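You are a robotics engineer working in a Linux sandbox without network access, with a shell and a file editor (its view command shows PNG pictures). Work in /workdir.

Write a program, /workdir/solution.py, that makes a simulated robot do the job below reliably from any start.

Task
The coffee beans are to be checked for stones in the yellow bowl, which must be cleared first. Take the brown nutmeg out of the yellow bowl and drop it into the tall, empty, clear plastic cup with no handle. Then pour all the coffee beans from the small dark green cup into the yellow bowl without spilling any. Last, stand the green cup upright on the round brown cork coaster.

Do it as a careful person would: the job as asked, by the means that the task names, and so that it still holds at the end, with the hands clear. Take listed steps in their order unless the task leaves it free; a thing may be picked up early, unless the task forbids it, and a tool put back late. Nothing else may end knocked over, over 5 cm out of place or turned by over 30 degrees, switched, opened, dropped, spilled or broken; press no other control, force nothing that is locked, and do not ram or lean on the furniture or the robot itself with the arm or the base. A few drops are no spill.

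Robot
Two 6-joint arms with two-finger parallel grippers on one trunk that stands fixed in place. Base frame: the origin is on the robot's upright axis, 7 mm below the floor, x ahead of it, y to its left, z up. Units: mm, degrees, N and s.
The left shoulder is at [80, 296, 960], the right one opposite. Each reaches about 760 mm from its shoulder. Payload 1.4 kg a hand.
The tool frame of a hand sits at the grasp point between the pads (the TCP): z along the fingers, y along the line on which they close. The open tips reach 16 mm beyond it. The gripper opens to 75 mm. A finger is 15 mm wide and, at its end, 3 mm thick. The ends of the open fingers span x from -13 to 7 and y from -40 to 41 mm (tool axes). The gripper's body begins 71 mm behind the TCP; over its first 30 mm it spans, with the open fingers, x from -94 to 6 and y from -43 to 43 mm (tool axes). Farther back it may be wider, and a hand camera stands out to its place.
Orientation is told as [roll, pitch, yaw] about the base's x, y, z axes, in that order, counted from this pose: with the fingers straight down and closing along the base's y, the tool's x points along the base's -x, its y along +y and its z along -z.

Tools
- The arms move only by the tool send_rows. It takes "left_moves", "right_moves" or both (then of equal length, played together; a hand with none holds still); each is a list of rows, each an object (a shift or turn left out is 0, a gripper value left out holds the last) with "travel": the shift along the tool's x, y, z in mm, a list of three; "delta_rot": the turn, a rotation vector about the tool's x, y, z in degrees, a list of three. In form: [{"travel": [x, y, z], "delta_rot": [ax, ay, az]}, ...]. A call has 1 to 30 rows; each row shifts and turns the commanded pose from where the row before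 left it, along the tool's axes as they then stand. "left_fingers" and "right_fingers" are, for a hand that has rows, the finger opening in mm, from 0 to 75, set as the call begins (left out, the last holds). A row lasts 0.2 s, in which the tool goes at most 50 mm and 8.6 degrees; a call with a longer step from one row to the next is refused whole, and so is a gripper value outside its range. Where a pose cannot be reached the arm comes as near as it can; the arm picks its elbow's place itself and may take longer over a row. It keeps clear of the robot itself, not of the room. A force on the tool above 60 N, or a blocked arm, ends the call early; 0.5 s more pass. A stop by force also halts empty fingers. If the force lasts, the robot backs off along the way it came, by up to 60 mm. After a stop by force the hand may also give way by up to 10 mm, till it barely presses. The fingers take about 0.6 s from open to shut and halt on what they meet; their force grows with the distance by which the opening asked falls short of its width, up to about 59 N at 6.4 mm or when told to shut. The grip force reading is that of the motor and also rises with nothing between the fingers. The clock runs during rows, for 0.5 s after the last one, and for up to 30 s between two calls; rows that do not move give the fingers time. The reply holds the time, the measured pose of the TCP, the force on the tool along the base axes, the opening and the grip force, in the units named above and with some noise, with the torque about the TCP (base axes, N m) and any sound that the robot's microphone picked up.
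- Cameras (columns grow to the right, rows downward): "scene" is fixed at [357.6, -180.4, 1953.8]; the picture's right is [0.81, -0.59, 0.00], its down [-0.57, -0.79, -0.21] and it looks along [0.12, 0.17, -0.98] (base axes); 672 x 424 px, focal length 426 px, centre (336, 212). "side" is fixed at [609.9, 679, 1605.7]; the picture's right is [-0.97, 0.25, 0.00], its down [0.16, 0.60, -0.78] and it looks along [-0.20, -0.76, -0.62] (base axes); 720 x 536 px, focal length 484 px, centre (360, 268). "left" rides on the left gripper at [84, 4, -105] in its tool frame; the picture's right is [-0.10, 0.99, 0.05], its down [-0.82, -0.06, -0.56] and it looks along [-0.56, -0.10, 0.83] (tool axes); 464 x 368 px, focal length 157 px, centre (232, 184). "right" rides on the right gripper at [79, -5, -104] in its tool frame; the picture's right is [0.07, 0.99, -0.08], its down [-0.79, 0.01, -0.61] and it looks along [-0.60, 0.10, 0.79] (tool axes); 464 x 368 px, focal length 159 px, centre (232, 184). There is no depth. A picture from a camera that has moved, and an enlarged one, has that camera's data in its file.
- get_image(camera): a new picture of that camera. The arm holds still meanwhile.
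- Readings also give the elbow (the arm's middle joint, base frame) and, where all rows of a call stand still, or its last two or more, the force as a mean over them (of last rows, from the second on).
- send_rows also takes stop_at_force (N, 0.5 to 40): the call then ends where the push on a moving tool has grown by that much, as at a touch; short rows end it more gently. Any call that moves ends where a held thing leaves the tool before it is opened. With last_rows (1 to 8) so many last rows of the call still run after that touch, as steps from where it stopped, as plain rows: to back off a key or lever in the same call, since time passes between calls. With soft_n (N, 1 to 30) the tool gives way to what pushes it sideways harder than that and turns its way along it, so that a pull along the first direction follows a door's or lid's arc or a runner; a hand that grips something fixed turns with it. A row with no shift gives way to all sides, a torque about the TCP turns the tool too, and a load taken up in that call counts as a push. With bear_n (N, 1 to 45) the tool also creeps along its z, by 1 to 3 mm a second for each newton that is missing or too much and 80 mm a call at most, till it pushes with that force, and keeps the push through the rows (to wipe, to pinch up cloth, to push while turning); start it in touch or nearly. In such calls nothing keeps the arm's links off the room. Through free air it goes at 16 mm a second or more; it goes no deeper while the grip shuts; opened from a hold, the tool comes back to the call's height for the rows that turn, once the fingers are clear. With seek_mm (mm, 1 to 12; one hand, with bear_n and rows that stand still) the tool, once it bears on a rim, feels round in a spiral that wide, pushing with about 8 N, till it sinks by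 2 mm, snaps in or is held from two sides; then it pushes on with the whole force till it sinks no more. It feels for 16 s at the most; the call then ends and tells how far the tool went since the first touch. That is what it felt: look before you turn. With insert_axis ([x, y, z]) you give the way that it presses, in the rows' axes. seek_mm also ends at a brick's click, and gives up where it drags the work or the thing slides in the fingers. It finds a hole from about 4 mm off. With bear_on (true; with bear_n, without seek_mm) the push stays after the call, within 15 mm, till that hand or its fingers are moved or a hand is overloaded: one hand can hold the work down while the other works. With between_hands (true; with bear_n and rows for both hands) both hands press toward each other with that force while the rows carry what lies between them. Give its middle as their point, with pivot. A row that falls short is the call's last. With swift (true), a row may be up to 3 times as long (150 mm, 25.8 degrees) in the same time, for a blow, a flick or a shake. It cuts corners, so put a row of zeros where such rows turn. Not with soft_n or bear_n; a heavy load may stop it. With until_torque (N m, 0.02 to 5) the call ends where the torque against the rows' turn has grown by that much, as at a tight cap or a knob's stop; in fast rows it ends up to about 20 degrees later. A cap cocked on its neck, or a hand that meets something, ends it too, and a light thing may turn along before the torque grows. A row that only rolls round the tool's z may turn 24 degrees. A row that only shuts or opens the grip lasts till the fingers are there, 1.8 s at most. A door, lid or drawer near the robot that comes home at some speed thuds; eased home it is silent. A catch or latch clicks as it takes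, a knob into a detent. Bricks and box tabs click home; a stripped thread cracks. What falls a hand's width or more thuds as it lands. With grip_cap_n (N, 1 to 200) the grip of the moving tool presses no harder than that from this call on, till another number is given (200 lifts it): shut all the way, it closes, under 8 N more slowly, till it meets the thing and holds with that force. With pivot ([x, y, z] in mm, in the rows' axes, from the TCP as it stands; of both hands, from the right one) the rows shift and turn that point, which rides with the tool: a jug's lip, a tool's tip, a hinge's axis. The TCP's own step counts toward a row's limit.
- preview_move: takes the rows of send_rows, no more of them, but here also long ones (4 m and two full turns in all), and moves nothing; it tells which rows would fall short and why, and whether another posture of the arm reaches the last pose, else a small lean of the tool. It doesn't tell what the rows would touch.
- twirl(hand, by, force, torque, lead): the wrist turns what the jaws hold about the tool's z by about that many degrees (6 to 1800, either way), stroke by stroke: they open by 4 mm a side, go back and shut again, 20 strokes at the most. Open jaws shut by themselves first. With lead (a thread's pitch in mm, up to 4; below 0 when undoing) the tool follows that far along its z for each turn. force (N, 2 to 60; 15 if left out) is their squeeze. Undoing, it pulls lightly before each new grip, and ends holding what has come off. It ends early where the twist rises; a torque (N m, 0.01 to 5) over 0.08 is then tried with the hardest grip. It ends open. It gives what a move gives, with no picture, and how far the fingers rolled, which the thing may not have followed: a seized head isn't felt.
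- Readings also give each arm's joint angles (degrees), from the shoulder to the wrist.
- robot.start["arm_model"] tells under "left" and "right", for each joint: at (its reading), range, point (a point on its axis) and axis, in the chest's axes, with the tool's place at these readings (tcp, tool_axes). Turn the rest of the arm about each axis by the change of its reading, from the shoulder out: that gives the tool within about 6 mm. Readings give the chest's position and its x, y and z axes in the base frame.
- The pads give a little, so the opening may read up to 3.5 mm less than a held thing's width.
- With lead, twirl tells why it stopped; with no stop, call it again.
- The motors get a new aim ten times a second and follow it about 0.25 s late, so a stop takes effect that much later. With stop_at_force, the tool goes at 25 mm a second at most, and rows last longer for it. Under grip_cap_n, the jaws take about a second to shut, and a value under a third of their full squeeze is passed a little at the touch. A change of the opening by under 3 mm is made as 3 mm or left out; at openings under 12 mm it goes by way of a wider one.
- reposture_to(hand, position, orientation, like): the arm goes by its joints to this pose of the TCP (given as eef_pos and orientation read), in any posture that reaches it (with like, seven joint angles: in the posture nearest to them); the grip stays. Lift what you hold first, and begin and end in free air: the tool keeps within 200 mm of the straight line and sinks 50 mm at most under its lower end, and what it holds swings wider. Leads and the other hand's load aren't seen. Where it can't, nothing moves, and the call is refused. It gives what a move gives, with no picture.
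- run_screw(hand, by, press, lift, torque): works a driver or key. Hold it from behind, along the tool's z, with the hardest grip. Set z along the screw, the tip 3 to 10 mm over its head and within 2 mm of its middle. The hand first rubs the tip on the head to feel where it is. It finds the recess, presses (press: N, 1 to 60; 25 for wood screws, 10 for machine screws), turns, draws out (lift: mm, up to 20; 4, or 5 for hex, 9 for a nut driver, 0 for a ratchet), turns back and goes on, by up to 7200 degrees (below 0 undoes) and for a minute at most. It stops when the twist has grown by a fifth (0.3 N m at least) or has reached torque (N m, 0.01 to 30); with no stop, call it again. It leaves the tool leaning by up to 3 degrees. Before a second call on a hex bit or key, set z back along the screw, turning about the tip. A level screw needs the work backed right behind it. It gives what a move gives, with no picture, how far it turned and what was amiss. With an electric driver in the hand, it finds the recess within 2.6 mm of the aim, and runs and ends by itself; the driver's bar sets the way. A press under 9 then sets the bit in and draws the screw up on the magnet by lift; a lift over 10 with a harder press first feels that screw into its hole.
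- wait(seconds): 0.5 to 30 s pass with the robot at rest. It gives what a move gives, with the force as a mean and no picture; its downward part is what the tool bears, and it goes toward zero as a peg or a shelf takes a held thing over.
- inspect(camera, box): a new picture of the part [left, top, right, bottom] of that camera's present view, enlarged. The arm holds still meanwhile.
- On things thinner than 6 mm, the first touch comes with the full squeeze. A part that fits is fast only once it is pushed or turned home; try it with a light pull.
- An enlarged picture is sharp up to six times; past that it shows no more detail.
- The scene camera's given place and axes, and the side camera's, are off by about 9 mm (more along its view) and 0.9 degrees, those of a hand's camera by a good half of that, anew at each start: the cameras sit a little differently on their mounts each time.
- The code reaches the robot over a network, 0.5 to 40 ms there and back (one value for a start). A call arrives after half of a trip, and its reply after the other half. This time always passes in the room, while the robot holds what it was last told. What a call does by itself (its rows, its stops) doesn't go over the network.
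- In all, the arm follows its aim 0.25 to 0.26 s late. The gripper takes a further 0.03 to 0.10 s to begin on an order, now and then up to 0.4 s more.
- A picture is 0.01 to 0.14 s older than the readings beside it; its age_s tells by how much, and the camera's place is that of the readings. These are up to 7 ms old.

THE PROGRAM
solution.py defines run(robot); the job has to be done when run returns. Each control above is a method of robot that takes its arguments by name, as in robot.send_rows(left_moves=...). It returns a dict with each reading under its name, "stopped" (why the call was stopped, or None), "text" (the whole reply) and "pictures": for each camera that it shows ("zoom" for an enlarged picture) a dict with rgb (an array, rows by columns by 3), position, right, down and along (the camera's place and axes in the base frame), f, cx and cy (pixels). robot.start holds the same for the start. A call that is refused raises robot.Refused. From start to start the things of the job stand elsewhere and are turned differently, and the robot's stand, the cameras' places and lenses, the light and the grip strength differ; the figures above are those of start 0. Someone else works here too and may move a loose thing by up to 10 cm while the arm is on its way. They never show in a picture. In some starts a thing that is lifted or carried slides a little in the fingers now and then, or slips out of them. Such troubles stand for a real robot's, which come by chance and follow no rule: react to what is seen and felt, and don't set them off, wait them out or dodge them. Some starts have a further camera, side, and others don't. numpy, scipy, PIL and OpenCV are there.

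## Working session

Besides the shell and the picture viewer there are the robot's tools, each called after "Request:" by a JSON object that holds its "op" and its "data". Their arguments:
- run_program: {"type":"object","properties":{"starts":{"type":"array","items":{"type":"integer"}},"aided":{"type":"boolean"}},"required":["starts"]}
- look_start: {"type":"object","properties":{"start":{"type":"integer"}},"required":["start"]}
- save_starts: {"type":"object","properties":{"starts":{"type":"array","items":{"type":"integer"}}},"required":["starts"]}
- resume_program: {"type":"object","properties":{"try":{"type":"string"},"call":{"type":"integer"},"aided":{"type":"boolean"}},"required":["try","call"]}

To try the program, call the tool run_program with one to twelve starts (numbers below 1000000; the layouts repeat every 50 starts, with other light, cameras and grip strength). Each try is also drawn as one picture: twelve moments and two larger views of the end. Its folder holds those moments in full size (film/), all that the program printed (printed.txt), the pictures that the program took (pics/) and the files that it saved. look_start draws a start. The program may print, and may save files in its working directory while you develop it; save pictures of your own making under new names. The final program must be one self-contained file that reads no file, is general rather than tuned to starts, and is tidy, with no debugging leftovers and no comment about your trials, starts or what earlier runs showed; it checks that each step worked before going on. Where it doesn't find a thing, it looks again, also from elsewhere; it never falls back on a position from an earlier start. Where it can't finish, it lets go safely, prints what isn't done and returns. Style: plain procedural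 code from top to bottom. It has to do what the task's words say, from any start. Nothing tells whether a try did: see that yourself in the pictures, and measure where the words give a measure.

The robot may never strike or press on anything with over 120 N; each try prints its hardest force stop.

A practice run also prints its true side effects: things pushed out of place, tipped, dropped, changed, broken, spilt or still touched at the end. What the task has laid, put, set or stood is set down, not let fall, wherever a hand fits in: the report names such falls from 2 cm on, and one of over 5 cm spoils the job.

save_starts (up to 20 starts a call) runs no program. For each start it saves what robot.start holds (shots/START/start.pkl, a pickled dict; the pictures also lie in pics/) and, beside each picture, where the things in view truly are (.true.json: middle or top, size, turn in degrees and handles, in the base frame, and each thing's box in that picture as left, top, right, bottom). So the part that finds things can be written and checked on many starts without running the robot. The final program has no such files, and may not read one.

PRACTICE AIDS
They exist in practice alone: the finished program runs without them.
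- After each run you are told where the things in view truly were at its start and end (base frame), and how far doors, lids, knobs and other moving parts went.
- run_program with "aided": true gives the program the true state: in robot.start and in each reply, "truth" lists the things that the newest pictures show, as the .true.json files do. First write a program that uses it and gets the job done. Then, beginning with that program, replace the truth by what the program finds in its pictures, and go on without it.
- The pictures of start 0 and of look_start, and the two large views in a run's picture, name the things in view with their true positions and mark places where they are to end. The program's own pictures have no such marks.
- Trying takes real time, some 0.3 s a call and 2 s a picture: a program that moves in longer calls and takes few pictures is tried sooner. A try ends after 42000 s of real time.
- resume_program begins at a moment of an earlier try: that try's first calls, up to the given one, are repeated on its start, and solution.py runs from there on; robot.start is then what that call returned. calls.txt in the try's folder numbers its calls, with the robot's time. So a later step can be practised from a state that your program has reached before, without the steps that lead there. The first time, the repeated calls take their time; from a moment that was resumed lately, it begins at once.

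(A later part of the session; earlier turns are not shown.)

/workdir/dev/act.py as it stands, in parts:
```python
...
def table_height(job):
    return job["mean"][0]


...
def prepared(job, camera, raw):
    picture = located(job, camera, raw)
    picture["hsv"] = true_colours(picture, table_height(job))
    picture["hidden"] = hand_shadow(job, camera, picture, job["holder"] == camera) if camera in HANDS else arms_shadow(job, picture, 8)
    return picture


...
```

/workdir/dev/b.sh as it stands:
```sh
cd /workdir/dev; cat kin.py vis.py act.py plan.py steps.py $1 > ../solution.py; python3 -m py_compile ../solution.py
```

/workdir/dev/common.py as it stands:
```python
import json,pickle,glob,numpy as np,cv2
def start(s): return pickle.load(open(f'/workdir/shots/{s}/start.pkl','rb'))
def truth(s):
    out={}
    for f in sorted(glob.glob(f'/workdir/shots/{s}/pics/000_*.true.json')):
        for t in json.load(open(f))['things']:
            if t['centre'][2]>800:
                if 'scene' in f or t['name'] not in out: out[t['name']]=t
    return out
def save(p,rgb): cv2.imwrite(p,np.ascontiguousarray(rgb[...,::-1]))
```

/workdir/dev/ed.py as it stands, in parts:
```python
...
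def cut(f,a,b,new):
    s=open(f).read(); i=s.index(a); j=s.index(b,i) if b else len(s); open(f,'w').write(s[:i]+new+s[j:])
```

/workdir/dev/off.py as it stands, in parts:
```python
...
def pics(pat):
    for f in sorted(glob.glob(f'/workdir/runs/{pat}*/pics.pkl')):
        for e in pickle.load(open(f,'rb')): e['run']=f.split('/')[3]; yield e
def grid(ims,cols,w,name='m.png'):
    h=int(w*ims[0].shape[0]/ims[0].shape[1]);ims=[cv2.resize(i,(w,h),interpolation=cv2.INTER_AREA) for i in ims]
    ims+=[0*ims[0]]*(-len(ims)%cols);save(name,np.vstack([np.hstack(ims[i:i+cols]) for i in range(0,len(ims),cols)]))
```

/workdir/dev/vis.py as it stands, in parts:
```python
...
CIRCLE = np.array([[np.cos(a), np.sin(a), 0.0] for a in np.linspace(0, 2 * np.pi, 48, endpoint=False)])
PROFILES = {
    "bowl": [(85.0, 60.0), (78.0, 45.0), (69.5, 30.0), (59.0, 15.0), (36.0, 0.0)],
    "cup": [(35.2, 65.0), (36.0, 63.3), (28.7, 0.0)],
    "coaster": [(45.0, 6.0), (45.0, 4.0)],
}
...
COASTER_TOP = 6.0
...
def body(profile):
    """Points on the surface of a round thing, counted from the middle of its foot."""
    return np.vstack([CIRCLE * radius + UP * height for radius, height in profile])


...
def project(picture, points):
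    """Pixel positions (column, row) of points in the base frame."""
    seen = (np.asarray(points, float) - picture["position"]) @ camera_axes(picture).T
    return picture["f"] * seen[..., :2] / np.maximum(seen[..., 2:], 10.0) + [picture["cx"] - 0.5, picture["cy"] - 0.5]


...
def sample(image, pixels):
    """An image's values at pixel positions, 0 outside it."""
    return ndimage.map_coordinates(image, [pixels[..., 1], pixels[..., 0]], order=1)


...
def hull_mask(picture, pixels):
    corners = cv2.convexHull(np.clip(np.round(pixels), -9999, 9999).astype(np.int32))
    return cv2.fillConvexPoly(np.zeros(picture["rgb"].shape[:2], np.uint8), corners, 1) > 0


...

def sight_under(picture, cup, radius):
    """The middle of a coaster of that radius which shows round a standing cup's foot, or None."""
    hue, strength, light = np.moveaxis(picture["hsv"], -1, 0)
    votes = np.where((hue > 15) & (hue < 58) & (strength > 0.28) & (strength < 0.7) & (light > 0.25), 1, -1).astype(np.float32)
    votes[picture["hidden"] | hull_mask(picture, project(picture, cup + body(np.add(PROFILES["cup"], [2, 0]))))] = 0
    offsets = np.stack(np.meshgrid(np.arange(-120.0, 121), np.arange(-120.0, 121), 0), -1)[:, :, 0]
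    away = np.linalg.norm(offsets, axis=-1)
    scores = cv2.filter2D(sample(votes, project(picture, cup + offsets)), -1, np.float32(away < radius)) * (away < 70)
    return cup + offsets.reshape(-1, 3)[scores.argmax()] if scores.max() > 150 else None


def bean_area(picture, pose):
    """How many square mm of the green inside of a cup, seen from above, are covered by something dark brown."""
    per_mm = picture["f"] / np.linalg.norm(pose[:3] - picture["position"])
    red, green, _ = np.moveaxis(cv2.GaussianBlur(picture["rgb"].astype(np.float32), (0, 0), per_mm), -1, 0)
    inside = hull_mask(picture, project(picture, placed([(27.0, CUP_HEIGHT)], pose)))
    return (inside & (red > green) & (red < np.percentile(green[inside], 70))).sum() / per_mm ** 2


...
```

View /workdir/dev/m.png

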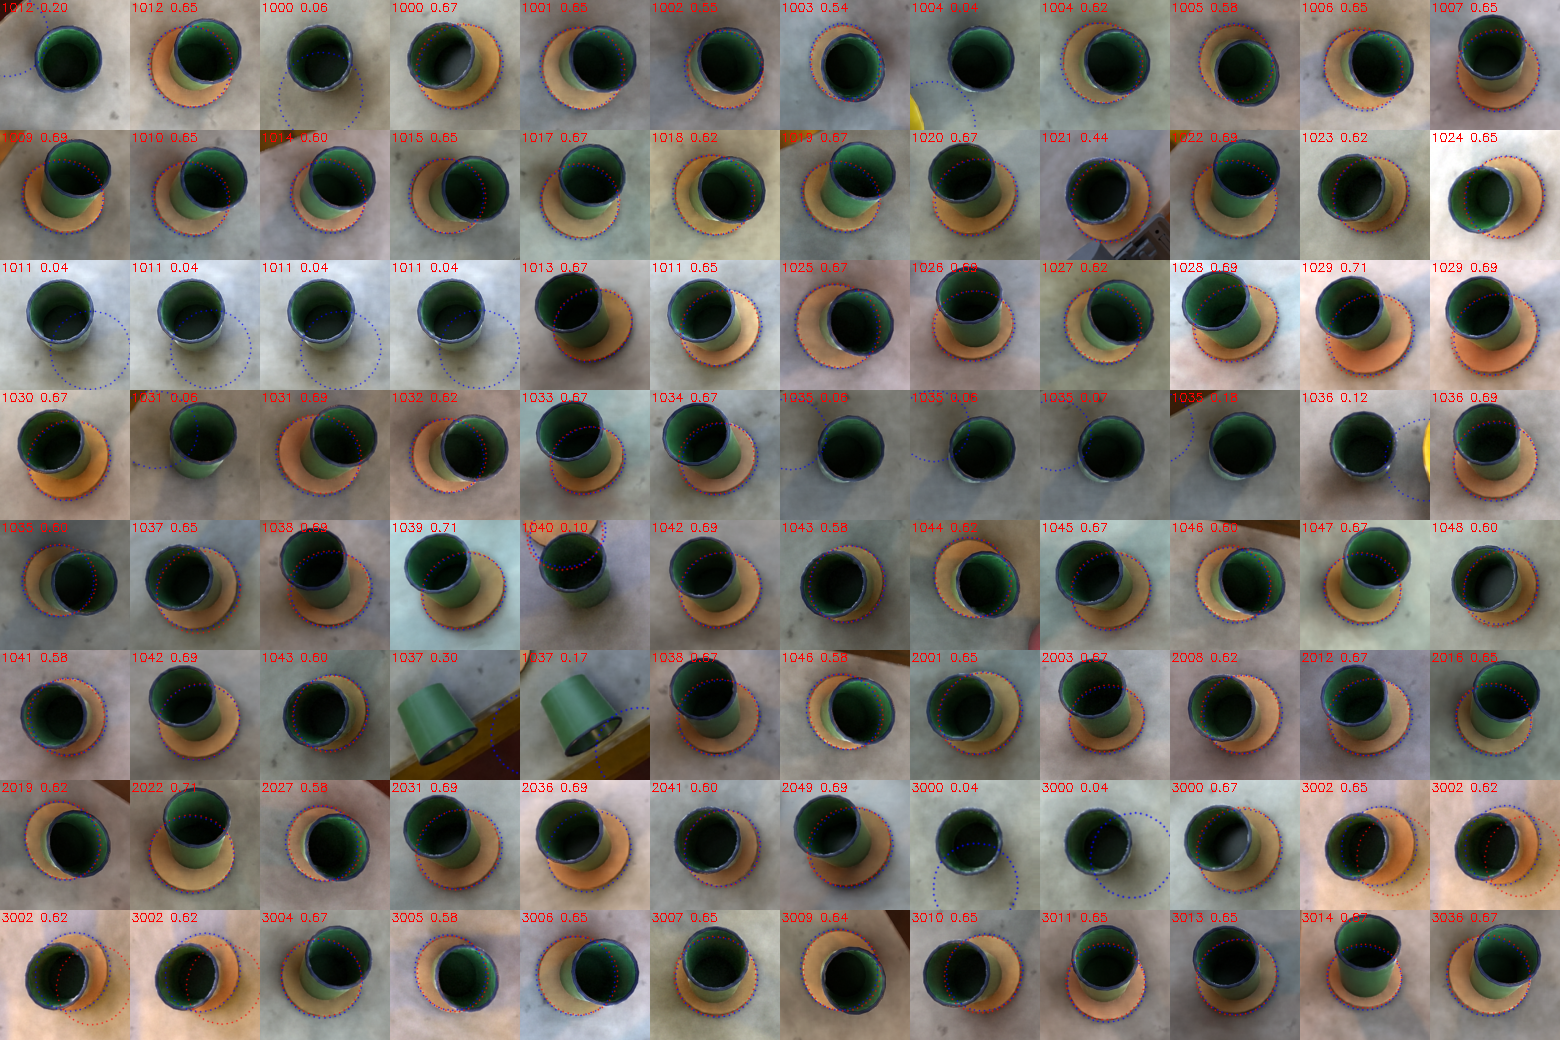

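```bash
cd /workdir/dev && cat ed.py && python3 - <<'E'
from ed import *
cut('vis.py','def sight_under(','def bean_area(','''def sight_under(picture, cup, radius):
    """The middle of a coaster of that radius whose edge, redder than the counter, shows round a standing cup's foot; or None."""
    red, green, _ = np.moveaxis(cv2.GaussianBlur(picture["rgb"].astype(np.float32), (0, 0), 1.0), -1, 0)
    redness = (red - green) / (red + green + 20)
    free = 1 - np.float32(picture["hidden"] | hull_mask(picture, project(picture, cup + body(np.add(PROFILES["cup"], [2, 0])))))
    middles = cup + np.stack(np.meshgrid(np.arange(-70.0, 71), np.arange(-70.0, 71), -COASTER_TOP / 2), -1).reshape(-1, 3)
    inner, outer = (project(picture, middles[:, None] + CIRCLE * (radius + step)) for step in (-3, 3))
    edge = np.clip((sample(redness, inner) - sample(redness, outer)) / 0.06, -1, 1)
    scores = (edge * (sample(free, inner) * sample(free, outer) > 0.9)).mean(1)
    return middles[scores > 0.96 * scores.max()].mean(0) if scores.max() > 0.35 else None


''')
E
cat > t33.py <<'E'
exec(open('off.py').read())
S=pickle.load(open('t31.pkl','rb'));A=[]
for run,n,off,p,cup,r,co in S:
    m=sight_under(p,cup,r)
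    if m is not None:A.append((m-cup)[:2])
A=np.array(A);print(len(A),A.mean(0),A.std(0),np.sort(np.linalg.norm(A,axis=1))[-10:])
E
python3 t33.py; grep -n "def bean_area" vis.py; sed 's/  */ /g' ../runs/032_start3013/log.txt | cut -c1-170 | sed -n '/nutmeg_in_shaker/,+30p' | head -50;  grep -B4 nutmeg_in_shaker ../runs/032_start3013/log.txt | cut -c1-120
```

```text
def sub(f,a,b):
    s=open(f).read(); assert s.count(a)==1,(f,s.count(a),a); open(f,'w').write(s.replace(a,b))
def cut(f,a,b,new):
    s=open(f).read(); i=s.index(a); j=s.index(b,i) if b else len(s); open(f,'w').write(s[:i]+new+s[j:])
78 [-2.5 -3. ] [3.4 3.1] [ 8.6  8.6  8.8  9.   9.5 10.1 10.2 10.3 10.6 15.1]
287:def bean_area(picture, pose):
 == nutmeg_in_shaker () -> False 0.4s
#56 LOOK scene bowl(0.99)[570.3 4.4]x1.001 cup(0.85)[547.1 158.8]x0.988 coaster(1.04)[587.4 279.8]x1.015 z 872.5 err [-0.4 0.3 0.2 9.4 0.4 6.9] [14]
 == find (bowl) -> . 0.2s
#57 LOOK scene bowl(0.99)[570.2 4.3]x1.000 z 872.5 err [-0.4 0.3 0.2 9.6 0.4 7. ] [3]
#58 LOOK scene bowl(0.99)[569.5 4.5]x1.000 cup(1.00)[547.9 159.6]x0.988 coaster(0.99)[586.3 280.5]x1.017 z 872.4 err [-0.4 0.4 0.2 10.2 0.4 7.2] [21, 21, 17, 15, 20, 10, 
#59 LOOK scene bowl(0.97)[569.2 4.6]x1.001 z 872.3 err [-0.4 0.4 0.2 10.4 0.4 7.3] [4]
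#60 LOOK scene bowl(0.99)[569.1 4.2]x1.001 cup(0.91)[546.2 159.8]x0.989 coaster(0.98)[585.8 280.4]x1.016 z 872.4 err [-0.4 0.4 0.2 10.4 0.3 7.1] [13]
#61 LOOK side cup(0.72)[545.2 159.1]x0.987 coaster(0.95)[588. 279.3]x1.012 z 871.9 err [-0.4 0. 0. -1.4 -1.8 5.2] [27, 27, 17, 13, 23, 10, 9, 22]
#62 LOOK side nutmeg(0.64)[499.9 146.6]x1.000 bowl(0.81)[568.8 4.7]x1.002 cup(0.74)[545.8 160.8]x0.985 coaster(0.90)[587.5 279.8]x1.013 z 872.6 err [-0.2 -0. 0. -1.8 -2.3
 == find (nutmeg) -> . 1.8s
#63 LOOK scene shaker(0.62)[ 509.2 -231.7]x0.999 bowl(0.99)[569. 5.1]x1.002 z 872.5 err [-0.4 0.4 0.1 10.4 1.3 6.3] [5]
 == find (shaker) -> . 0.2s
#64 r t56 n2 [ 270 -300 1100] e [0 0 0] q [ 0 -22 95 80 90 0] F 0 w 49.9 50 
#65 r t62 n27 [ 493 129 1000] e [2 2 2] q [ 49 53 34 48 110 19] F 11 w 49.9 
 == travel (right,[ 480.2 130.4 1000.8],arr) -> True 0.2s
#66 LOOK scene bowl(0.99)[569.4 5. ]x1.001 cup(0.68)[545.7 160.4]x0.986 coaster(0.99)[586.8 280.6]x1.013 z 872.6 err [-0.4 0.4 0.1 10.2 1.4 6.3] [11]
#67 LOOK right bowl(0.73)[569. 4.6]x1.000 cup(0.98)[545.9 161.2]x0.986 coaster(0.98)[586.5 280.9]x1.013 z 872.7 err [-0.4 -0.4 -0.7 -7. 3.1 -2.6] [20, 20, 15, 15, 20, 12,
#68 LOOK scene bowl(0.99)[569.3 4.9]x1.000 cup(0.66)[545.7 160.5]x0.987 coaster(0.98)[586.6 280.7]x1.013 z 872.7 err [-0.4 0.4 0.1 10.1 1.5 6.3] [10]
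#69 LOOK scene bowl(0.99)[569.8 5.4]x1.000 cup(0.81)[546.7 160.9]x0.985 coaster(0.98)[587.2 281.4]x1.015 z 872.7 err [-0.4 0.4 0.1 10. 1.1 6.5] [20, 20, 16, 16, 20, 10, 1
#70 LOOK scene bowl(0.99)[569.4 5.6]x1.000 z 872.7 err [-0.4 0.4 0.1 10.1 1. 6.5] [4]
#71 LOOK scene bowl(0.99)[569.6 5.4]x1.000 cup(0.69)[546.6 161. ]x0.985 coaster(0.98)[587.2 281.6]x1.015 z 872.7 err [-0.3 0.3 0.1 10. 0.8 6.4] [10]
#72 LOOK side bowl(0.79)[571. 4.7]x0.999 cup(0.81)[545.8 161.4]x0.987 coaster(0.91)[588.1 281. ]x1.014 z 872.4 err [-0.2 -0.1 0. -2.5 -2. 2.2] [15]
#73 LOOK side bowl(0.68)[570.8 5. ]x0.999 cup(0.78)[545.7 160. ]x0.985 coaster(0.96)[589.7 280.5]x1.010 z 872.0 err [-0.3 -0.2 0.1 -2.6 -2.1 5.1] [28, 28, 23, 20, 27, 22,
#74 LOOK side bowl(0.73)[570.6 5.4]x1.000 cup(0.77)[546.2 161.3]x0.984 coaster(0.92)[588.3 280.7]x1.012 z 872.0 err [-0.3 -0.2 0. -2.6 -2.1 4.6] [23, 23, 16, 14, 22, 15, 
#75 LOOK side bowl(0.73)[571.2 4.7]x1.000 cup(0.79)[546.1 161.5]x0.985 coaster(0.91)[588.4 280.6]x1.012 z 871.9 err [-0.3 -0.3 0.1 -2.8 -2. 4.8] [15]
#76 LOOK right cup(0.97)[546.7 161.2]x0.986 coaster(0.95)[588.1 280.8]x1.011 z 872.0 err [-0.4 -0.7 -0.6 -6.2 3.1 -4.2] [13]
#77 LOOK left bowl(0.90)[570.8 4.6]x0.997 cup(0.95)[547.6 160. ]x0.986 coaster(0.99)[587.5 281.2]x1.011 z 871.7 err [-0.7 4.1 0.2 -7.7 6.5 2. ] [18]
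 == find (nutmeg) -> None 3.5s
 == approach (right,nutmeg,f) -> None 4.3s
 == take_nutmeg (right,21.78) -> False 4.3s
#78 r t73 n27 [ 272 -298 1102] e [2 2 2] q [ 0 -21 94 80 90 0] F 2 w 49.9 
 == nutmeg_in_shaker () -> False 0.4s
#81 LOOK scene bowl(0.99)[570.1 4.6]x0.997 cup(0.91)[547.6 160.4]x0.987 coaster(1.06)[587.4 279.9]x1.011 z 871.7 err [-0.4 0.4 0.1 10.9 0.4 5.3] [14]
 == find (bowl) -> . 0.2s
#82 LOOK scene bowl(0.99)[570. 4.6]x0.997 z 871.7 err [-0.4 0.4 0.1 11. 0.5 5.3] [3]
#83 LOOK scene bowl(0.99)[569.7 4.6]x0.998 cup(0.97)[547.9 159.8]x0.987 coaster(0.99)[586.8 280.5]x1.012 z 871.6 err [-0.4 0.4 0.1 11.4 0.5 5.4] [18]
#84 LOOK scene bowl(0.98)[569.4 4.7]x0.999 z 871.6 err [-0.4 0.4 0.1 11.5 0.4 5.4] [3]
#85 LOOK scene bowl(0.99)[569.4 4.4]x0.999 cup(0.92)[546.6 160.3]x0.987 coaster(0.98)[586.4 280.4]x1.012 z 871.6 err [-0.4 0.4 0.1 11.5 0.4 5.3] [14]
#86 LOOK side bowl(0.68)[569.7 4.4]x0.999 cup(0.74)[545.5 159. ]x0.985 coaster(0.96)[588.3 279.7]x1.009 z 871.5 err [-0.4 -0.3 0.1 -3.7 -2.1 5.3] [27, 27, 22, 19, 26, 19,
#87 LOOK side bowl(0.67)[569.8 4.7]x0.999 cup(0.75)[545.3 160.3]x0.984 coaster(0.90)[587.2 279.8]x1.010 z 871.5 err [-0.3 -0.3 0.1 -3.9 -2.1 5.2] [21, 21, 16, 15, 20, 11,
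#88 LOOK side bowl(0.72)[570.4 4.2]x0.999 cup(0.78)[545. 160.6]x0.984 coaster(0.91)[587.2 279.8]x1.011 z 871.5 err [-0.3 -0.3 0.1 -4. -2.1 5.1] [17]
#89 LOOK right bowl(0.70)[570.2 4.5]x0.998 cup(0.92)[545.1 159.6]x0.983 z 871.9 err [ 0.4 -0.7 -0.6 -11.1 -8.1 -2.1] [15]
#90 LOOK left bowl(0.93)[569.9 4.1]x0.996 cup(0.96)[546.8 159.3]x0.983 coaster(0.98)[586.8 280.1]x1.010 z 871.8 err [-0.7 4.2 0.1 -7.4 6.3 2.1] [18]
 == find (nutmeg) -> None 2.4s
 == clear_bowl () -> True 15.6s
#91 l t78 n5 [ 270 300 1099] e [ 0 0 -1] q [ 0 -22 95 80 90 0] F 7 w 75.0 
 == travel (left,[ 262.7 306.3 1102.2],arr) -> True 0.2s
#92 LOOK scene bowl(0.99)[569.5 4.3]x0.997 cup(0.95)[547.1 159.4]x0.984 coaster(1.04)[586.9 279.4]x1.010 z 871.7 err [-0.4 0.4 0.1 12.1 0.4 4.3] [13]
 == find (bowl) -> . 0.2s
#93 LOOK scene cup(0.92)[546.1 159.5]x0.985 bowl(0.99)[569.6 4.3]x0.996 coaster(0.99)[586.5 279.7]x1.010 z 871.7 err [-0.4 0.4 0.1 12. 0.4 4.1] [14]
#53 r t52 n15 [ 270 -300 1101] e [0 0 1] q [  0 -22  94  80  90   0] F 4 w 41.9    
  == travel (right,[ 259.8 -298.  1103.6],arr) -> True  0.2s
#54 LOOK scene shaker(0.53)[ 510.1 -232.5]x1.000 z 872.6 err [-0.4  0.3  0.1  8.7  0.3  6.9] [2]
#55 LOOK side shaker(0.66)[ 511.2 -232. ]x1.000 z 872.5 err [-0.3  0.2 -0.3 -1.2 -0.6  0.1] [0]
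  == nutmeg_in_shaker () -> False  0.4s
--
#78 r t73 n27 [ 272 -298 1102] e [2 2 2] q [  0 -21  94  80  90   0] F 2 w 49.9    
  == travel (right,[ 264.2 -297.9 1095.6],arr) -> True  0.3s
#79 LOOK scene shaker(0.60)[ 510.1 -230.7]x0.999 z 871.7 err [-0.4  0.3  0.1 10.6  0.4  4.9] [0]
#80 LOOK side shaker(0.65)[ 511.3 -231. ]x0.999 z 871.7 err [-0.3 -0.3  0.  -3.2 -1.9  3.5] [1]
  == nutmeg_in_shaker () -> False  0.4s
```

```bash
cd /workdir/dev && cat > t34.py <<'E'
exec(open('off.py').read())
ims=[]
for e in pics('032_start3013'):
    if e['n'] in (54,55,62):
        job=e['job'];p=prepared(job,e['cam'],e['pic']);im=p['rgb'].copy()
        q=project(p,np.array([499.9,146.6,table_height(job)+13]));cv2.circle(im,tuple(q.round().astype(int)),25,(255,0,0),1);ims.append(im)
grid(ims,3,520)
E
python3 t34.py
```

```text
(no output)
```

View /workdir/dev/m.png

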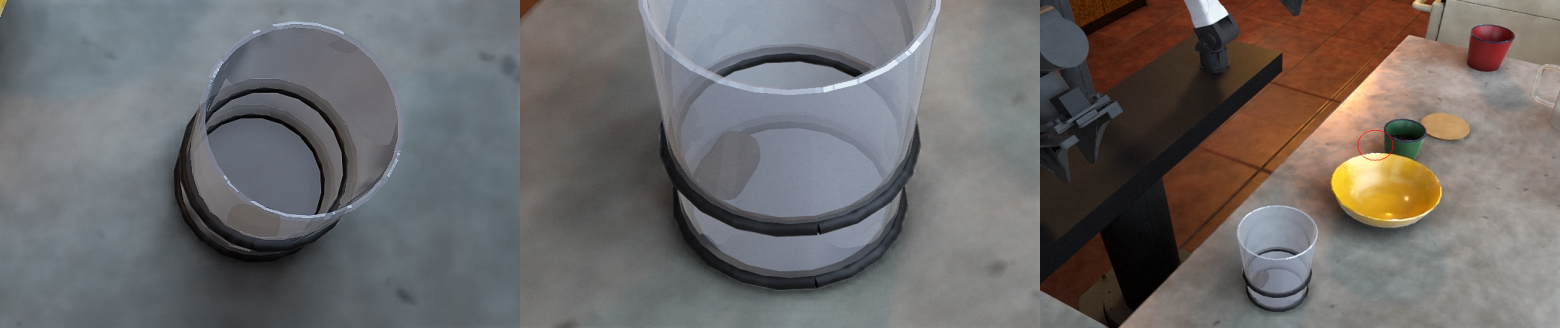

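```bash
cd /workdir/dev && sh b.sh harness.py && cat plan.py
```

```text
# ---------------------------------------------------------------- keeping clear of things

STRAY = 100  # how far a loose thing may be moved while the arm is on its way


def hand_balls(width):
    """The gripper and its camera as balls: x, y, z in tool axes, and radius."""
    half = width / 2
    finger = [(1, half + 1, 11, 6), (-3, half + 4, -20, 10), (-33, half + 4, -27, 10)]
    finger += [(x, half + 16, -52, 9) for x in (-2, -30, -58, -85)]
    slide = [(x, y, -75, 13) for x in (-82, -44, -6) for y in (-31, 0, 31)] + [(-76, 0, -92, 16)]
    motor = [(-44, 0, z, 32) for z in (-105, -135)]
    camera = [(x, 0, -112, 9) for x in (0, 20, 40, 60)] + [(90, 0, -113, 18)]
    return np.array(finger + [(x, -y, z, r) for x, y, z, r in finger] + slide + motor + camera, float)


def cup_balls(held):
    """The held cup's rim, waist and foot as balls in tool axes; held is its pose in tool axes."""
    points = placed([(34.0, 63.0), (30.5, 32.0), (27.0, 2.0)], held)[::4]
    return np.c_[points, np.full(len(points), 2.0)]


def tool_balls(job, hand):
    """The hand as it is now, with the cup if it holds that."""
    balls = hand_balls(opening(job, hand))
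    return np.r_[balls, cup_balls(job["held"])] if job["holder"] == hand else balls


def robot_balls(job, hand, tcp, axes, balls):
    """Middles and radii of the tool's balls and of the wrist and forearm, for true tool poses."""
    joints = solve_arm(job["arms"][hand], *as_read(job, hand, tcp, axes))[2] + job["mean"][SLOTS[hand]][3:]
    elbow, cuff, wrist, motor = np.moveaxis(joints, -2, 0)
    arm = np.stack([wrist, motor, cuff, 0.7 * cuff + 0.3 * elbow, 0.35 * cuff + 0.65 * elbow, elbow], -2)
    tool = tcp[..., None, :] + balls[:, :3] @ np.swapaxes(axes, -1, -2)
    return np.concatenate([tool, arm], -2), np.r_[balls[:, 3], 40, 42, 48, 48, 48, 48]


def rise_over(gap, radii, top):
    """How high balls must be to clear an edge that is top high and gap away to the side."""
    return np.where(gap < radii, top + np.sqrt(np.maximum(radii ** 2 - np.maximum(gap, 0) ** 2, 0)), 0)


def map_cell(points):
    cells = np.clip(np.round((points[..., :2] - MAP_CELLS[0, 0]) / MAP_STEP).astype(int), 0, np.array(MAP_CELLS.shape[:2]) - 1)
    return cells[..., 0], cells[..., 1]


def lift_needed(job, middles, radii, margin, ignore=(), stray=0):
    """By how much sets of balls must rise to keep half the margin from the counter, and all of it from things that may stray so far."""
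    def away(name):
        return np.hypot(middles[..., 0] - foot(job, name)[0], middles[..., 1] - foot(job, name)[1])

    padded = radii + margin
    rim, top = PROFILES["bowl"][0]
    out = away("bowl")
    wall_radii, wall_heights = np.array(PROFILES["bowl"][::-1]).T
    inside = np.interp(out + 0.7 * padded, wall_radii - BOWL_FLOOR, np.maximum(wall_heights, BOWL_FLOOR)) + 0.7 * padded
    least = np.maximum(radii + margin / 2, np.maximum(inside * (out < rim), rise_over(np.abs(out - rim), padded, top + 1)))
    posts = {"shaker": SHAKER_TOP, "cup": (36.0, CUP_HEIGHT + job["heights"]["cup"]), "coaster": (48.0, COASTER_TOP - margin / 2)}
    for name, (radius, top) in posts.items():
        if name in job["known"] and name not in ignore:
            least = np.maximum(least, rise_over(away(name) - radius - stray, padded, top))
    cells = map_cell(middles)
    for top, gaps in job["clutter"]:
        near = gaps[cells] < padded
        least[near] = np.maximum(least[near], rise_over(gaps[cells][near], np.broadcast_to(padded, near.shape)[near], top))
    return (least + table_height(job) - middles[..., 2]).max(-1)


def pose_cost(job, hand, tcp, axes, shifts, balls, ignore=()):
    """How awkward tool poses are, each with some shifts: by nearness to the arm's limits and to things. Infinite if impossible."""
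    tcp, axes = np.broadcast_arrays(tcp[..., None], axes)
    places = np.array([tcp[..., 0] + shift for shift in shifts])
    spare = np.min([slack(job, hand, place, axes) for place in places], 0)
    cost, possible = np.full(spare.shape, np.inf), spare > 1
    if possible.any():
        middles, radii = robot_balls(job, hand, places[:, possible], np.repeat([axes[possible]], len(shifts), 0), balls)
        cost[possible] = 120 / spare[possible]
        for margin, price in ((0, np.inf), (6, 60), (12, 30), (20, 12), (30, 5)):
            cost[possible] += np.where(lift_needed(job, middles, radii, margin, ignore).max(0) > 0, price, 0)
    return cost


def map_clutter(job, picture):
    """Note how far each cell is from the counter's front edge and, for some heights, from anything else that may stand that high."""
    table = table_height(job)
    _, strength, light = np.moveaxis(picture["hsv"], -1, 0)
    level = np.log(light + 0.05)
    edges = np.hypot(cv2.Sobel(level, -1, 1, 0), cv2.Sobel(level, -1, 0, 1)) > 0.36
    bare = (strength < 0.3) & (light > 0.24) & ~edges
    known = [foot(job, name) + body(np.add(profile, [14, 0])) for name, profile in PROFILES.items()]
    known.append(foot(job, "shaker") + body(np.add(SHAKER_RINGS + [SHAKER_TOP], [16, 0])))
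    for hand in HANDS:
        middles, radii = robot_balls(job, hand, *hand_pose(job, hand), hand_balls(75))
        known.append((middles[:, None] + CIRCLE[::4] * (radii[:, None, None] + 35)).reshape(-1, 3))
    known = np.any([hull_mask(picture, project(picture, points)) for points in known], 0)
    per_mm = picture["f"] / (picture["position"][2] - table)
    other = np.zeros(bare.shape, np.uint8)
    for contour in blobs(~bare & ~known, 0):
        if np.ptp(contour, axis=0).max() > 32 * per_mm:
            other |= hull_mask(picture, contour) & ~bare & ~known
    other = cv2.morphologyEx(other, cv2.MORPH_CLOSE, cv2.getStructuringElement(cv2.MORPH_ELLIPSE, (int(60 * per_mm) | 1,) * 2))

    def at(mask, height):
        points = np.dstack([MAP_CELLS, np.full(MAP_CELLS.shape[:2], table + height)])
        return sample(mask.astype(np.float32), project(picture, points)) > 0.5

    # The counter's front edge is the straight line that best parts bare counter from what is nearer the robot.
    votes = np.where(at(bare, 0), -1, at(~bare & ~known, 0)) * (MAP_CELLS[..., 1] > foot(job, "bowl")[1] - 200)
    fronts = [MAP_CELLS @ [1, slope] < x for slope in np.arange(-0.2, 0.21, 0.025) for x in range(240, 560, 10)]
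    job["counter"] = ndimage.distance_transform_edt(~max(fronts, key=lambda front: votes[front].sum())) * MAP_STEP
    standing = job["counter"] > 24
    for name, shadow in (("bowl", 135), ("cup", 70)):
        standing &= np.linalg.norm(MAP_CELLS - foot(job, name)[:2], axis=-1) > shadow
    job["clutter"] = []
    for height in (10, 40, 70, 100, 130, 190):
        standing = ndimage.binary_opening(standing & at(other, height), np.ones((4, 4)))
        if standing.any():
            job["clutter"].append((height + (30 if height < 130 else 60), ndimage.distance_transform_edt(~standing) * MAP_STEP))


def midway_excess(values, limit, leeway=0):
    """How much a value along some routes exceeds a limit; toward a route's ends, the limit gives way to the values there."""
    first, last = np.maximum(values[0, [0, -1]], limit)
    limits = np.interp(np.linspace(0, 1, values.shape[1]), [0, 0.4, 0.6, 1], [first, min(first, last), min(first, last), last])
    return np.maximum(values - limits - leeway, 0).sum(1)


def choose_route(job, hand, goal):
    """Readings along a short, smooth way to a pose that keeps clear of things and keeps a held cup from tipping."""
    arm, held = job["arms"][hand], job["held"] if job["holder"] == hand else None
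    first, last = (solve_arm(arm, *pose)[0] for pose in (job["aims"][hand], as_read(job, hand, *goal)))
    low, high = np.min([first, last, arm["range"][:, 0] + 5], 0), np.max([first, last, arm["range"][:, 1] - 5], 0)
    balls = tool_balls(job, hand)

    def route(bends, part):
        part = part[:, None]
        bulge = 6.75 * part * (1 - part) * ((1 - part) * bends[:, None, :6] + part * bends[:, None, 6:])
        angles = np.clip(first + (last - first) * part + bulge, low, high)
        tcp, axes = tool_pose(arm, angles.reshape(-1, 6))
        return tcp.reshape(len(bends), -1, 3), axes.reshape(len(bends), -1, 3, 3), angles

    def cost(bends):
        tcp, axes, angles = route(bends, np.linspace(0, 1, 24))
        total = np.linalg.norm(np.diff(tcp, axis=1), axis=-1).sum(1) + 2 * np.linalg.norm(np.diff(angles, axis=1), axis=-1).sum(1)
        solved, spare, _ = solve_arm(arm, tcp, axes)
        total += 100 * (np.maximum(4 - spare, 0) + np.abs(solved - angles).max(-1)).sum(1)
        tcp, axes = as_true(job, hand, tcp, axes)
        middles, radii = robot_balls(job, hand, tcp, axes, balls)
        ignore = () if held is None else ("cup",)
        for margin, price in ((12, 20), (36, 2)):
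            total += price * np.maximum(lift_needed(job, middles, radii, margin, ignore), 0).sum(1)
        total += 2 * midway_excess(lift_needed(job, middles, radii, 16, ignore, STRAY), 0)
        if held is not None:
            tilt = np.degrees(np.arccos(np.clip((axes @ held[3:])[..., 2], -1, 1)))
            total += 20 * midway_excess(tilt, 15, 8)
        return total

    dice = np.random.default_rng(0)
    best, spread = np.zeros((1, 12)), np.full(12, 12.0)
    for _ in range(12):
        tries = np.r_[best, best.mean(0) + spread * dice.standard_normal((40, 12))]
        best = tries[np.argsort(cost(tries))[:8]]
        spread = 0.6 * spread + 0.4 * best.std(0)
    part = np.linspace(0, 1, 100)
    tcp, _, angles = route(best[:1], part)
    effort = np.maximum(np.linalg.norm(np.diff(tcp[0], axis=0), axis=1) / 26, np.linalg.norm(np.diff(angles[0], axis=0), axis=1) / 7)
    effort = np.r_[0, np.cumsum(effort + 1e-6)]
    eased = (1 - np.cos(np.linspace(0, np.pi, int(1.3 * effort[-1]) + 3)[1:])) / 2
    tcp, axes, _ = route(best[:1], np.interp(eased * effort[-1], effort, part))
    return list(zip(tcp[0], axes[0]))


def travel(job, hand, tcp, axes):
    return send(job, hand, choose_route(job, hand, (tcp, axes)))


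# ---------------------------------------------------------------- planning grips and the pour

HEADINGS = np.arange(-180, 180, 5.0)
POURING_GRIPS = [(-44, 49, 4), (-36, 49, 4)]  # lean, height of the TCP above the cup's foot, and how far it is short of its axis
REACHING_GRIPS = [(40, 48, 4), (48, 47, 4), (55, 47, 4), (60, 50, 6), (64, 54, 8), (66, 57, 11)]
NUTMEG_OPENING = 50
NUTMEG_DEPTH = 8.0  # how far beyond the TCP the held nutmeg's middle lies
POUR_TILTS = np.arange(45, 136, 10.0)


def grip_pose(lean, height, short):
    """The cup's pose in tool axes for a grip."""
    axes = attitude(0, lean)
    return np.r_[axes.T @ [short * np.sign(lean), 0, -height], axes.T @ UP]


def upright(held):
    """Tool axes that keep the held cup upright, with the fingers pointing ahead."""
    side = unit(np.cross(held[3:], [0, 0, 1]))
    return np.array([np.cross(side, held[3:]), side, held[3:]])


def within_reach(job, hand, tcp, axes):
    """The pose, drawn in toward the shoulder as far as the arm needs to reach it."""
    places = tcp + np.arange(0, 101, 5)[:, None] * unit((job["arms"][hand]["base"] - tcp) * [1, 1, 0])
    return places[np.minimum(slack(job, hand, places, np.array([axes] * len(places))), 6).argmax()], axes


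def turn_cost(job, hand, tcp, axes):
    """A small price on turning the joints far from how they stand."""
    arm = job["arms"][hand]
    change = solve_arm(arm, *as_read(job, hand, tcp, axes))[0] - solve_arm(arm, *job["aims"][hand])[0]
    return np.sqrt(np.linalg.norm(change[..., 4:], axis=-1)) + 0.03 * np.linalg.norm(change, axis=-1)


def cheapest(job, hand, cost, tcp, axes, shifts):
    """A plan from the best of many poses: its cost, its goal, and the shifted pose from which the hand sets out for it."""
    cost = cost + turn_cost(job, hand, tcp, axes)
    best = np.unravel_index(cost.argmin(), cost.shape)
    start = within_reach(job, hand, (tcp + shifts)[best], axes[best])
    return {"cost": cost[best], "goal": (tcp[best], axes[best]), "start": start}


def plan_nutmeg_grip(job, hand, spot, squared):
    """The plan for gripping the nutmeg on a spot; at the heading squared, the pads meet its sides flat."""
    middle = spot + UP * (NUTMEG_MIDDLE + 4)
    swerve, lean = np.meshgrid(np.arange(-70, 71, 5.0), np.arange(10, 53, 2.0))
    heading = heading_to(job, hand, middle) + swerve
    askew = np.abs((heading - squared + 45) % 90 - 45)
    axes = attitude(heading, lean)
    tcp, balls = middle - NUTMEG_DEPTH * axes[..., 2], hand_balls(NUTMEG_OPENING)
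    cost = pose_cost(job, hand, tcp, axes, [0 * UP, 25 * UP], balls[balls[:, 2] < 0]) + askew ** 2 / 40 + 0.2 * np.abs(lean - 25)
    return cheapest(job, hand, cost, tcp, axes, 110 * UP)


def plan_drop(job, hand):
    mouth = foot(job, "shaker") + UP * (SHAKER_TOP[1] + 2)
    swerve, lean = np.meshgrid(np.arange(-60, 61, 5.0), np.arange(20, 61, 2.0))
    axes = attitude(heading_to(job, hand, mouth) + swerve, lean)
    tcp, balls = mouth - NUTMEG_DEPTH * axes[..., 2], hand_balls(NUTMEG_OPENING)
    cost = pose_cost(job, hand, tcp, axes, [0 * UP, 50 * UP], balls, ("shaker",)) + 0.1 * np.abs(swerve) + 0.2 * lean
    return cheapest(job, hand, cost, tcp, axes, 50 * UP)


def standing_poses(job, hand, held, spots):
    """Costs and tool poses of holding the cup, from each side, as it stands on spots."""
    axes = about(UP, HEADINGS) @ upright(held)
    tcp = spots[..., None, :] - axes @ held[:3]
    give = 8 * UP * (held is job["held"])  # a cup that has crept up in the fingers must still be set down
    return pose_cost(job, hand, tcp, axes, [give, 12 * UP, give - 50 * axes[..., 2]], hand_balls(75), ("cup",)), tcp, axes


def plan_standing(job, hand, held, spot):
    """The plan for taking the cup from a spot or setting it down there."""
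    cost, tcp, axes = standing_poses(job, hand, held, spot)
    if job["holder"]:
        inward = unit((job["arms"][hand]["base"] - spot) * [1, 1, 0])
        return cheapest(job, hand, cost, tcp, axes, 40 * UP + 90 * inward if held[3] > 0 else 60 * UP)
    return cheapest(job, hand, cost, tcp, axes, 35 * UP - 55 * axes[..., 2])


def plan_pour(job, hand, held):
    """The tilts and tool poses of the pour that keeps the cup's lip lowest over the middle of the bowl."""
    balls = np.r_[hand_balls(68), cup_balls(held)]
    bowl, level = foot(job, "bowl"), upright(held)
    inward = unit((job["arms"][hand]["base"] - bowl) * [1, 1, 0])

    def poses(tilt, spout, heading, short):
        tipped = about(UP, heading) @ about([0, 1, 0], tilt)
        axes = tipped @ about(UP, spout) @ level
        tcp = bowl + short[..., None] * inward - 12 * about(UP, heading)[..., 0] - tipped @ [34, 0, CUP_HEIGHT] - axes @ held[:3]
        middles = tcp[..., None, :] + balls[:, :3] @ np.swapaxes(axes, -1, -2)
        return tcp, axes, np.maximum(lift_needed(job, middles, balls[:, 3], 18, ("cup",)), 50)

    choices = [POUR_TILTS, np.arange(-120, 121, 10.0), heading_to(job, hand, bowl) + np.arange(40, 321, 10.0), np.arange(0, 41, 10.0)]
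    spout, heading, short = np.meshgrid(*choices[1:], indexing="ij")
    change = -1.5 * np.abs(np.mgrid[-1:2, -1:2, -1:2]).sum(0)
    totals = []
    for tilt in POUR_TILTS:
        tcp, axes, lip = poses(tilt, spout, heading, short)
        awkward = pose_cost(job, hand, tcp + lip[..., None] * UP, axes, [0 * UP, 8 * UP], balls[:0], ("cup",))
        risk = lip + short ** 2 / 15 + (tilt > 80) * 3 * np.maximum(np.abs(spout) - 60, 0)
        cost = np.minimum(awkward / 2, np.inf if tilt < 130 else 60) + risk * (1 if 80 < tilt < 120 else 0.2)
        totals.append(cost + (ndimage.grey_erosion(totals[-1], structure=change, mode="nearest") if totals else 2 * turn_cost(job, hand, tcp, axes)))
    if not np.isfinite(totals[-1].min()):
        return {"cost": np.inf}
    cells, path = np.moveaxis(np.indices(spout.shape), 0, -1), []
    for total in totals[::-1]:
        steps = np.abs(cells - path[0]) if path else 0 * cells
        path.insert(0, np.unravel_index(np.where(steps.max(-1) < 2, total + 1.5 * steps.sum(-1), np.inf).argmin(), total.shape))
    tilts = np.arange(POUR_TILTS[0], POUR_TILTS[-1] + 1)
    smooth = [ndimage.uniform_filter1d(np.interp(tilts, POUR_TILTS, values[index]), 11, mode="nearest")
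              for values, index in zip(choices[1:], np.transpose(path))]
    tcp, axes, lip = poses(tilts, *smooth)
    tcp += UP * ndimage.uniform_filter1d(ndimage.maximum_filter1d(lip, 5), 9, mode="nearest")[:, None]
    possible = np.cumprod(slack(job, hand, tcp, axes) > 0.5).sum()
    if possible == 0 or tilts[possible - 1] < 120:
        return {"cost": np.inf}
    start = within_reach(job, hand, tcp[0] + 25 * UP, axes[0])
    return {"cost": totals[-1].min() / 5, "start": start, "poses": list(zip(tcp, axes))[:possible]}


def free_spots(job):
    """Spots on the bare counter where the cup may stand for a while."""
    spots = np.c_[MAP_CELLS[::3, ::3].reshape(-1, 2), np.full(MAP_CELLS[::3, ::3, 0].size, table_height(job))]
    free = (job["counter"][map_cell(spots)] > 75) & in_work_area(spots) & (np.linalg.norm(spots - foot(job, "bowl"), axis=1) < 420)
    for name, gap in (("bowl", 150), ("coaster", 100), ("shaker", 150)):
        free &= np.linalg.norm(spots - foot(job, name), axis=1) > gap
    for _, gaps in job["clutter"]:
        free &= gaps[map_cell(spots)] > 70
    return spots[free]
```

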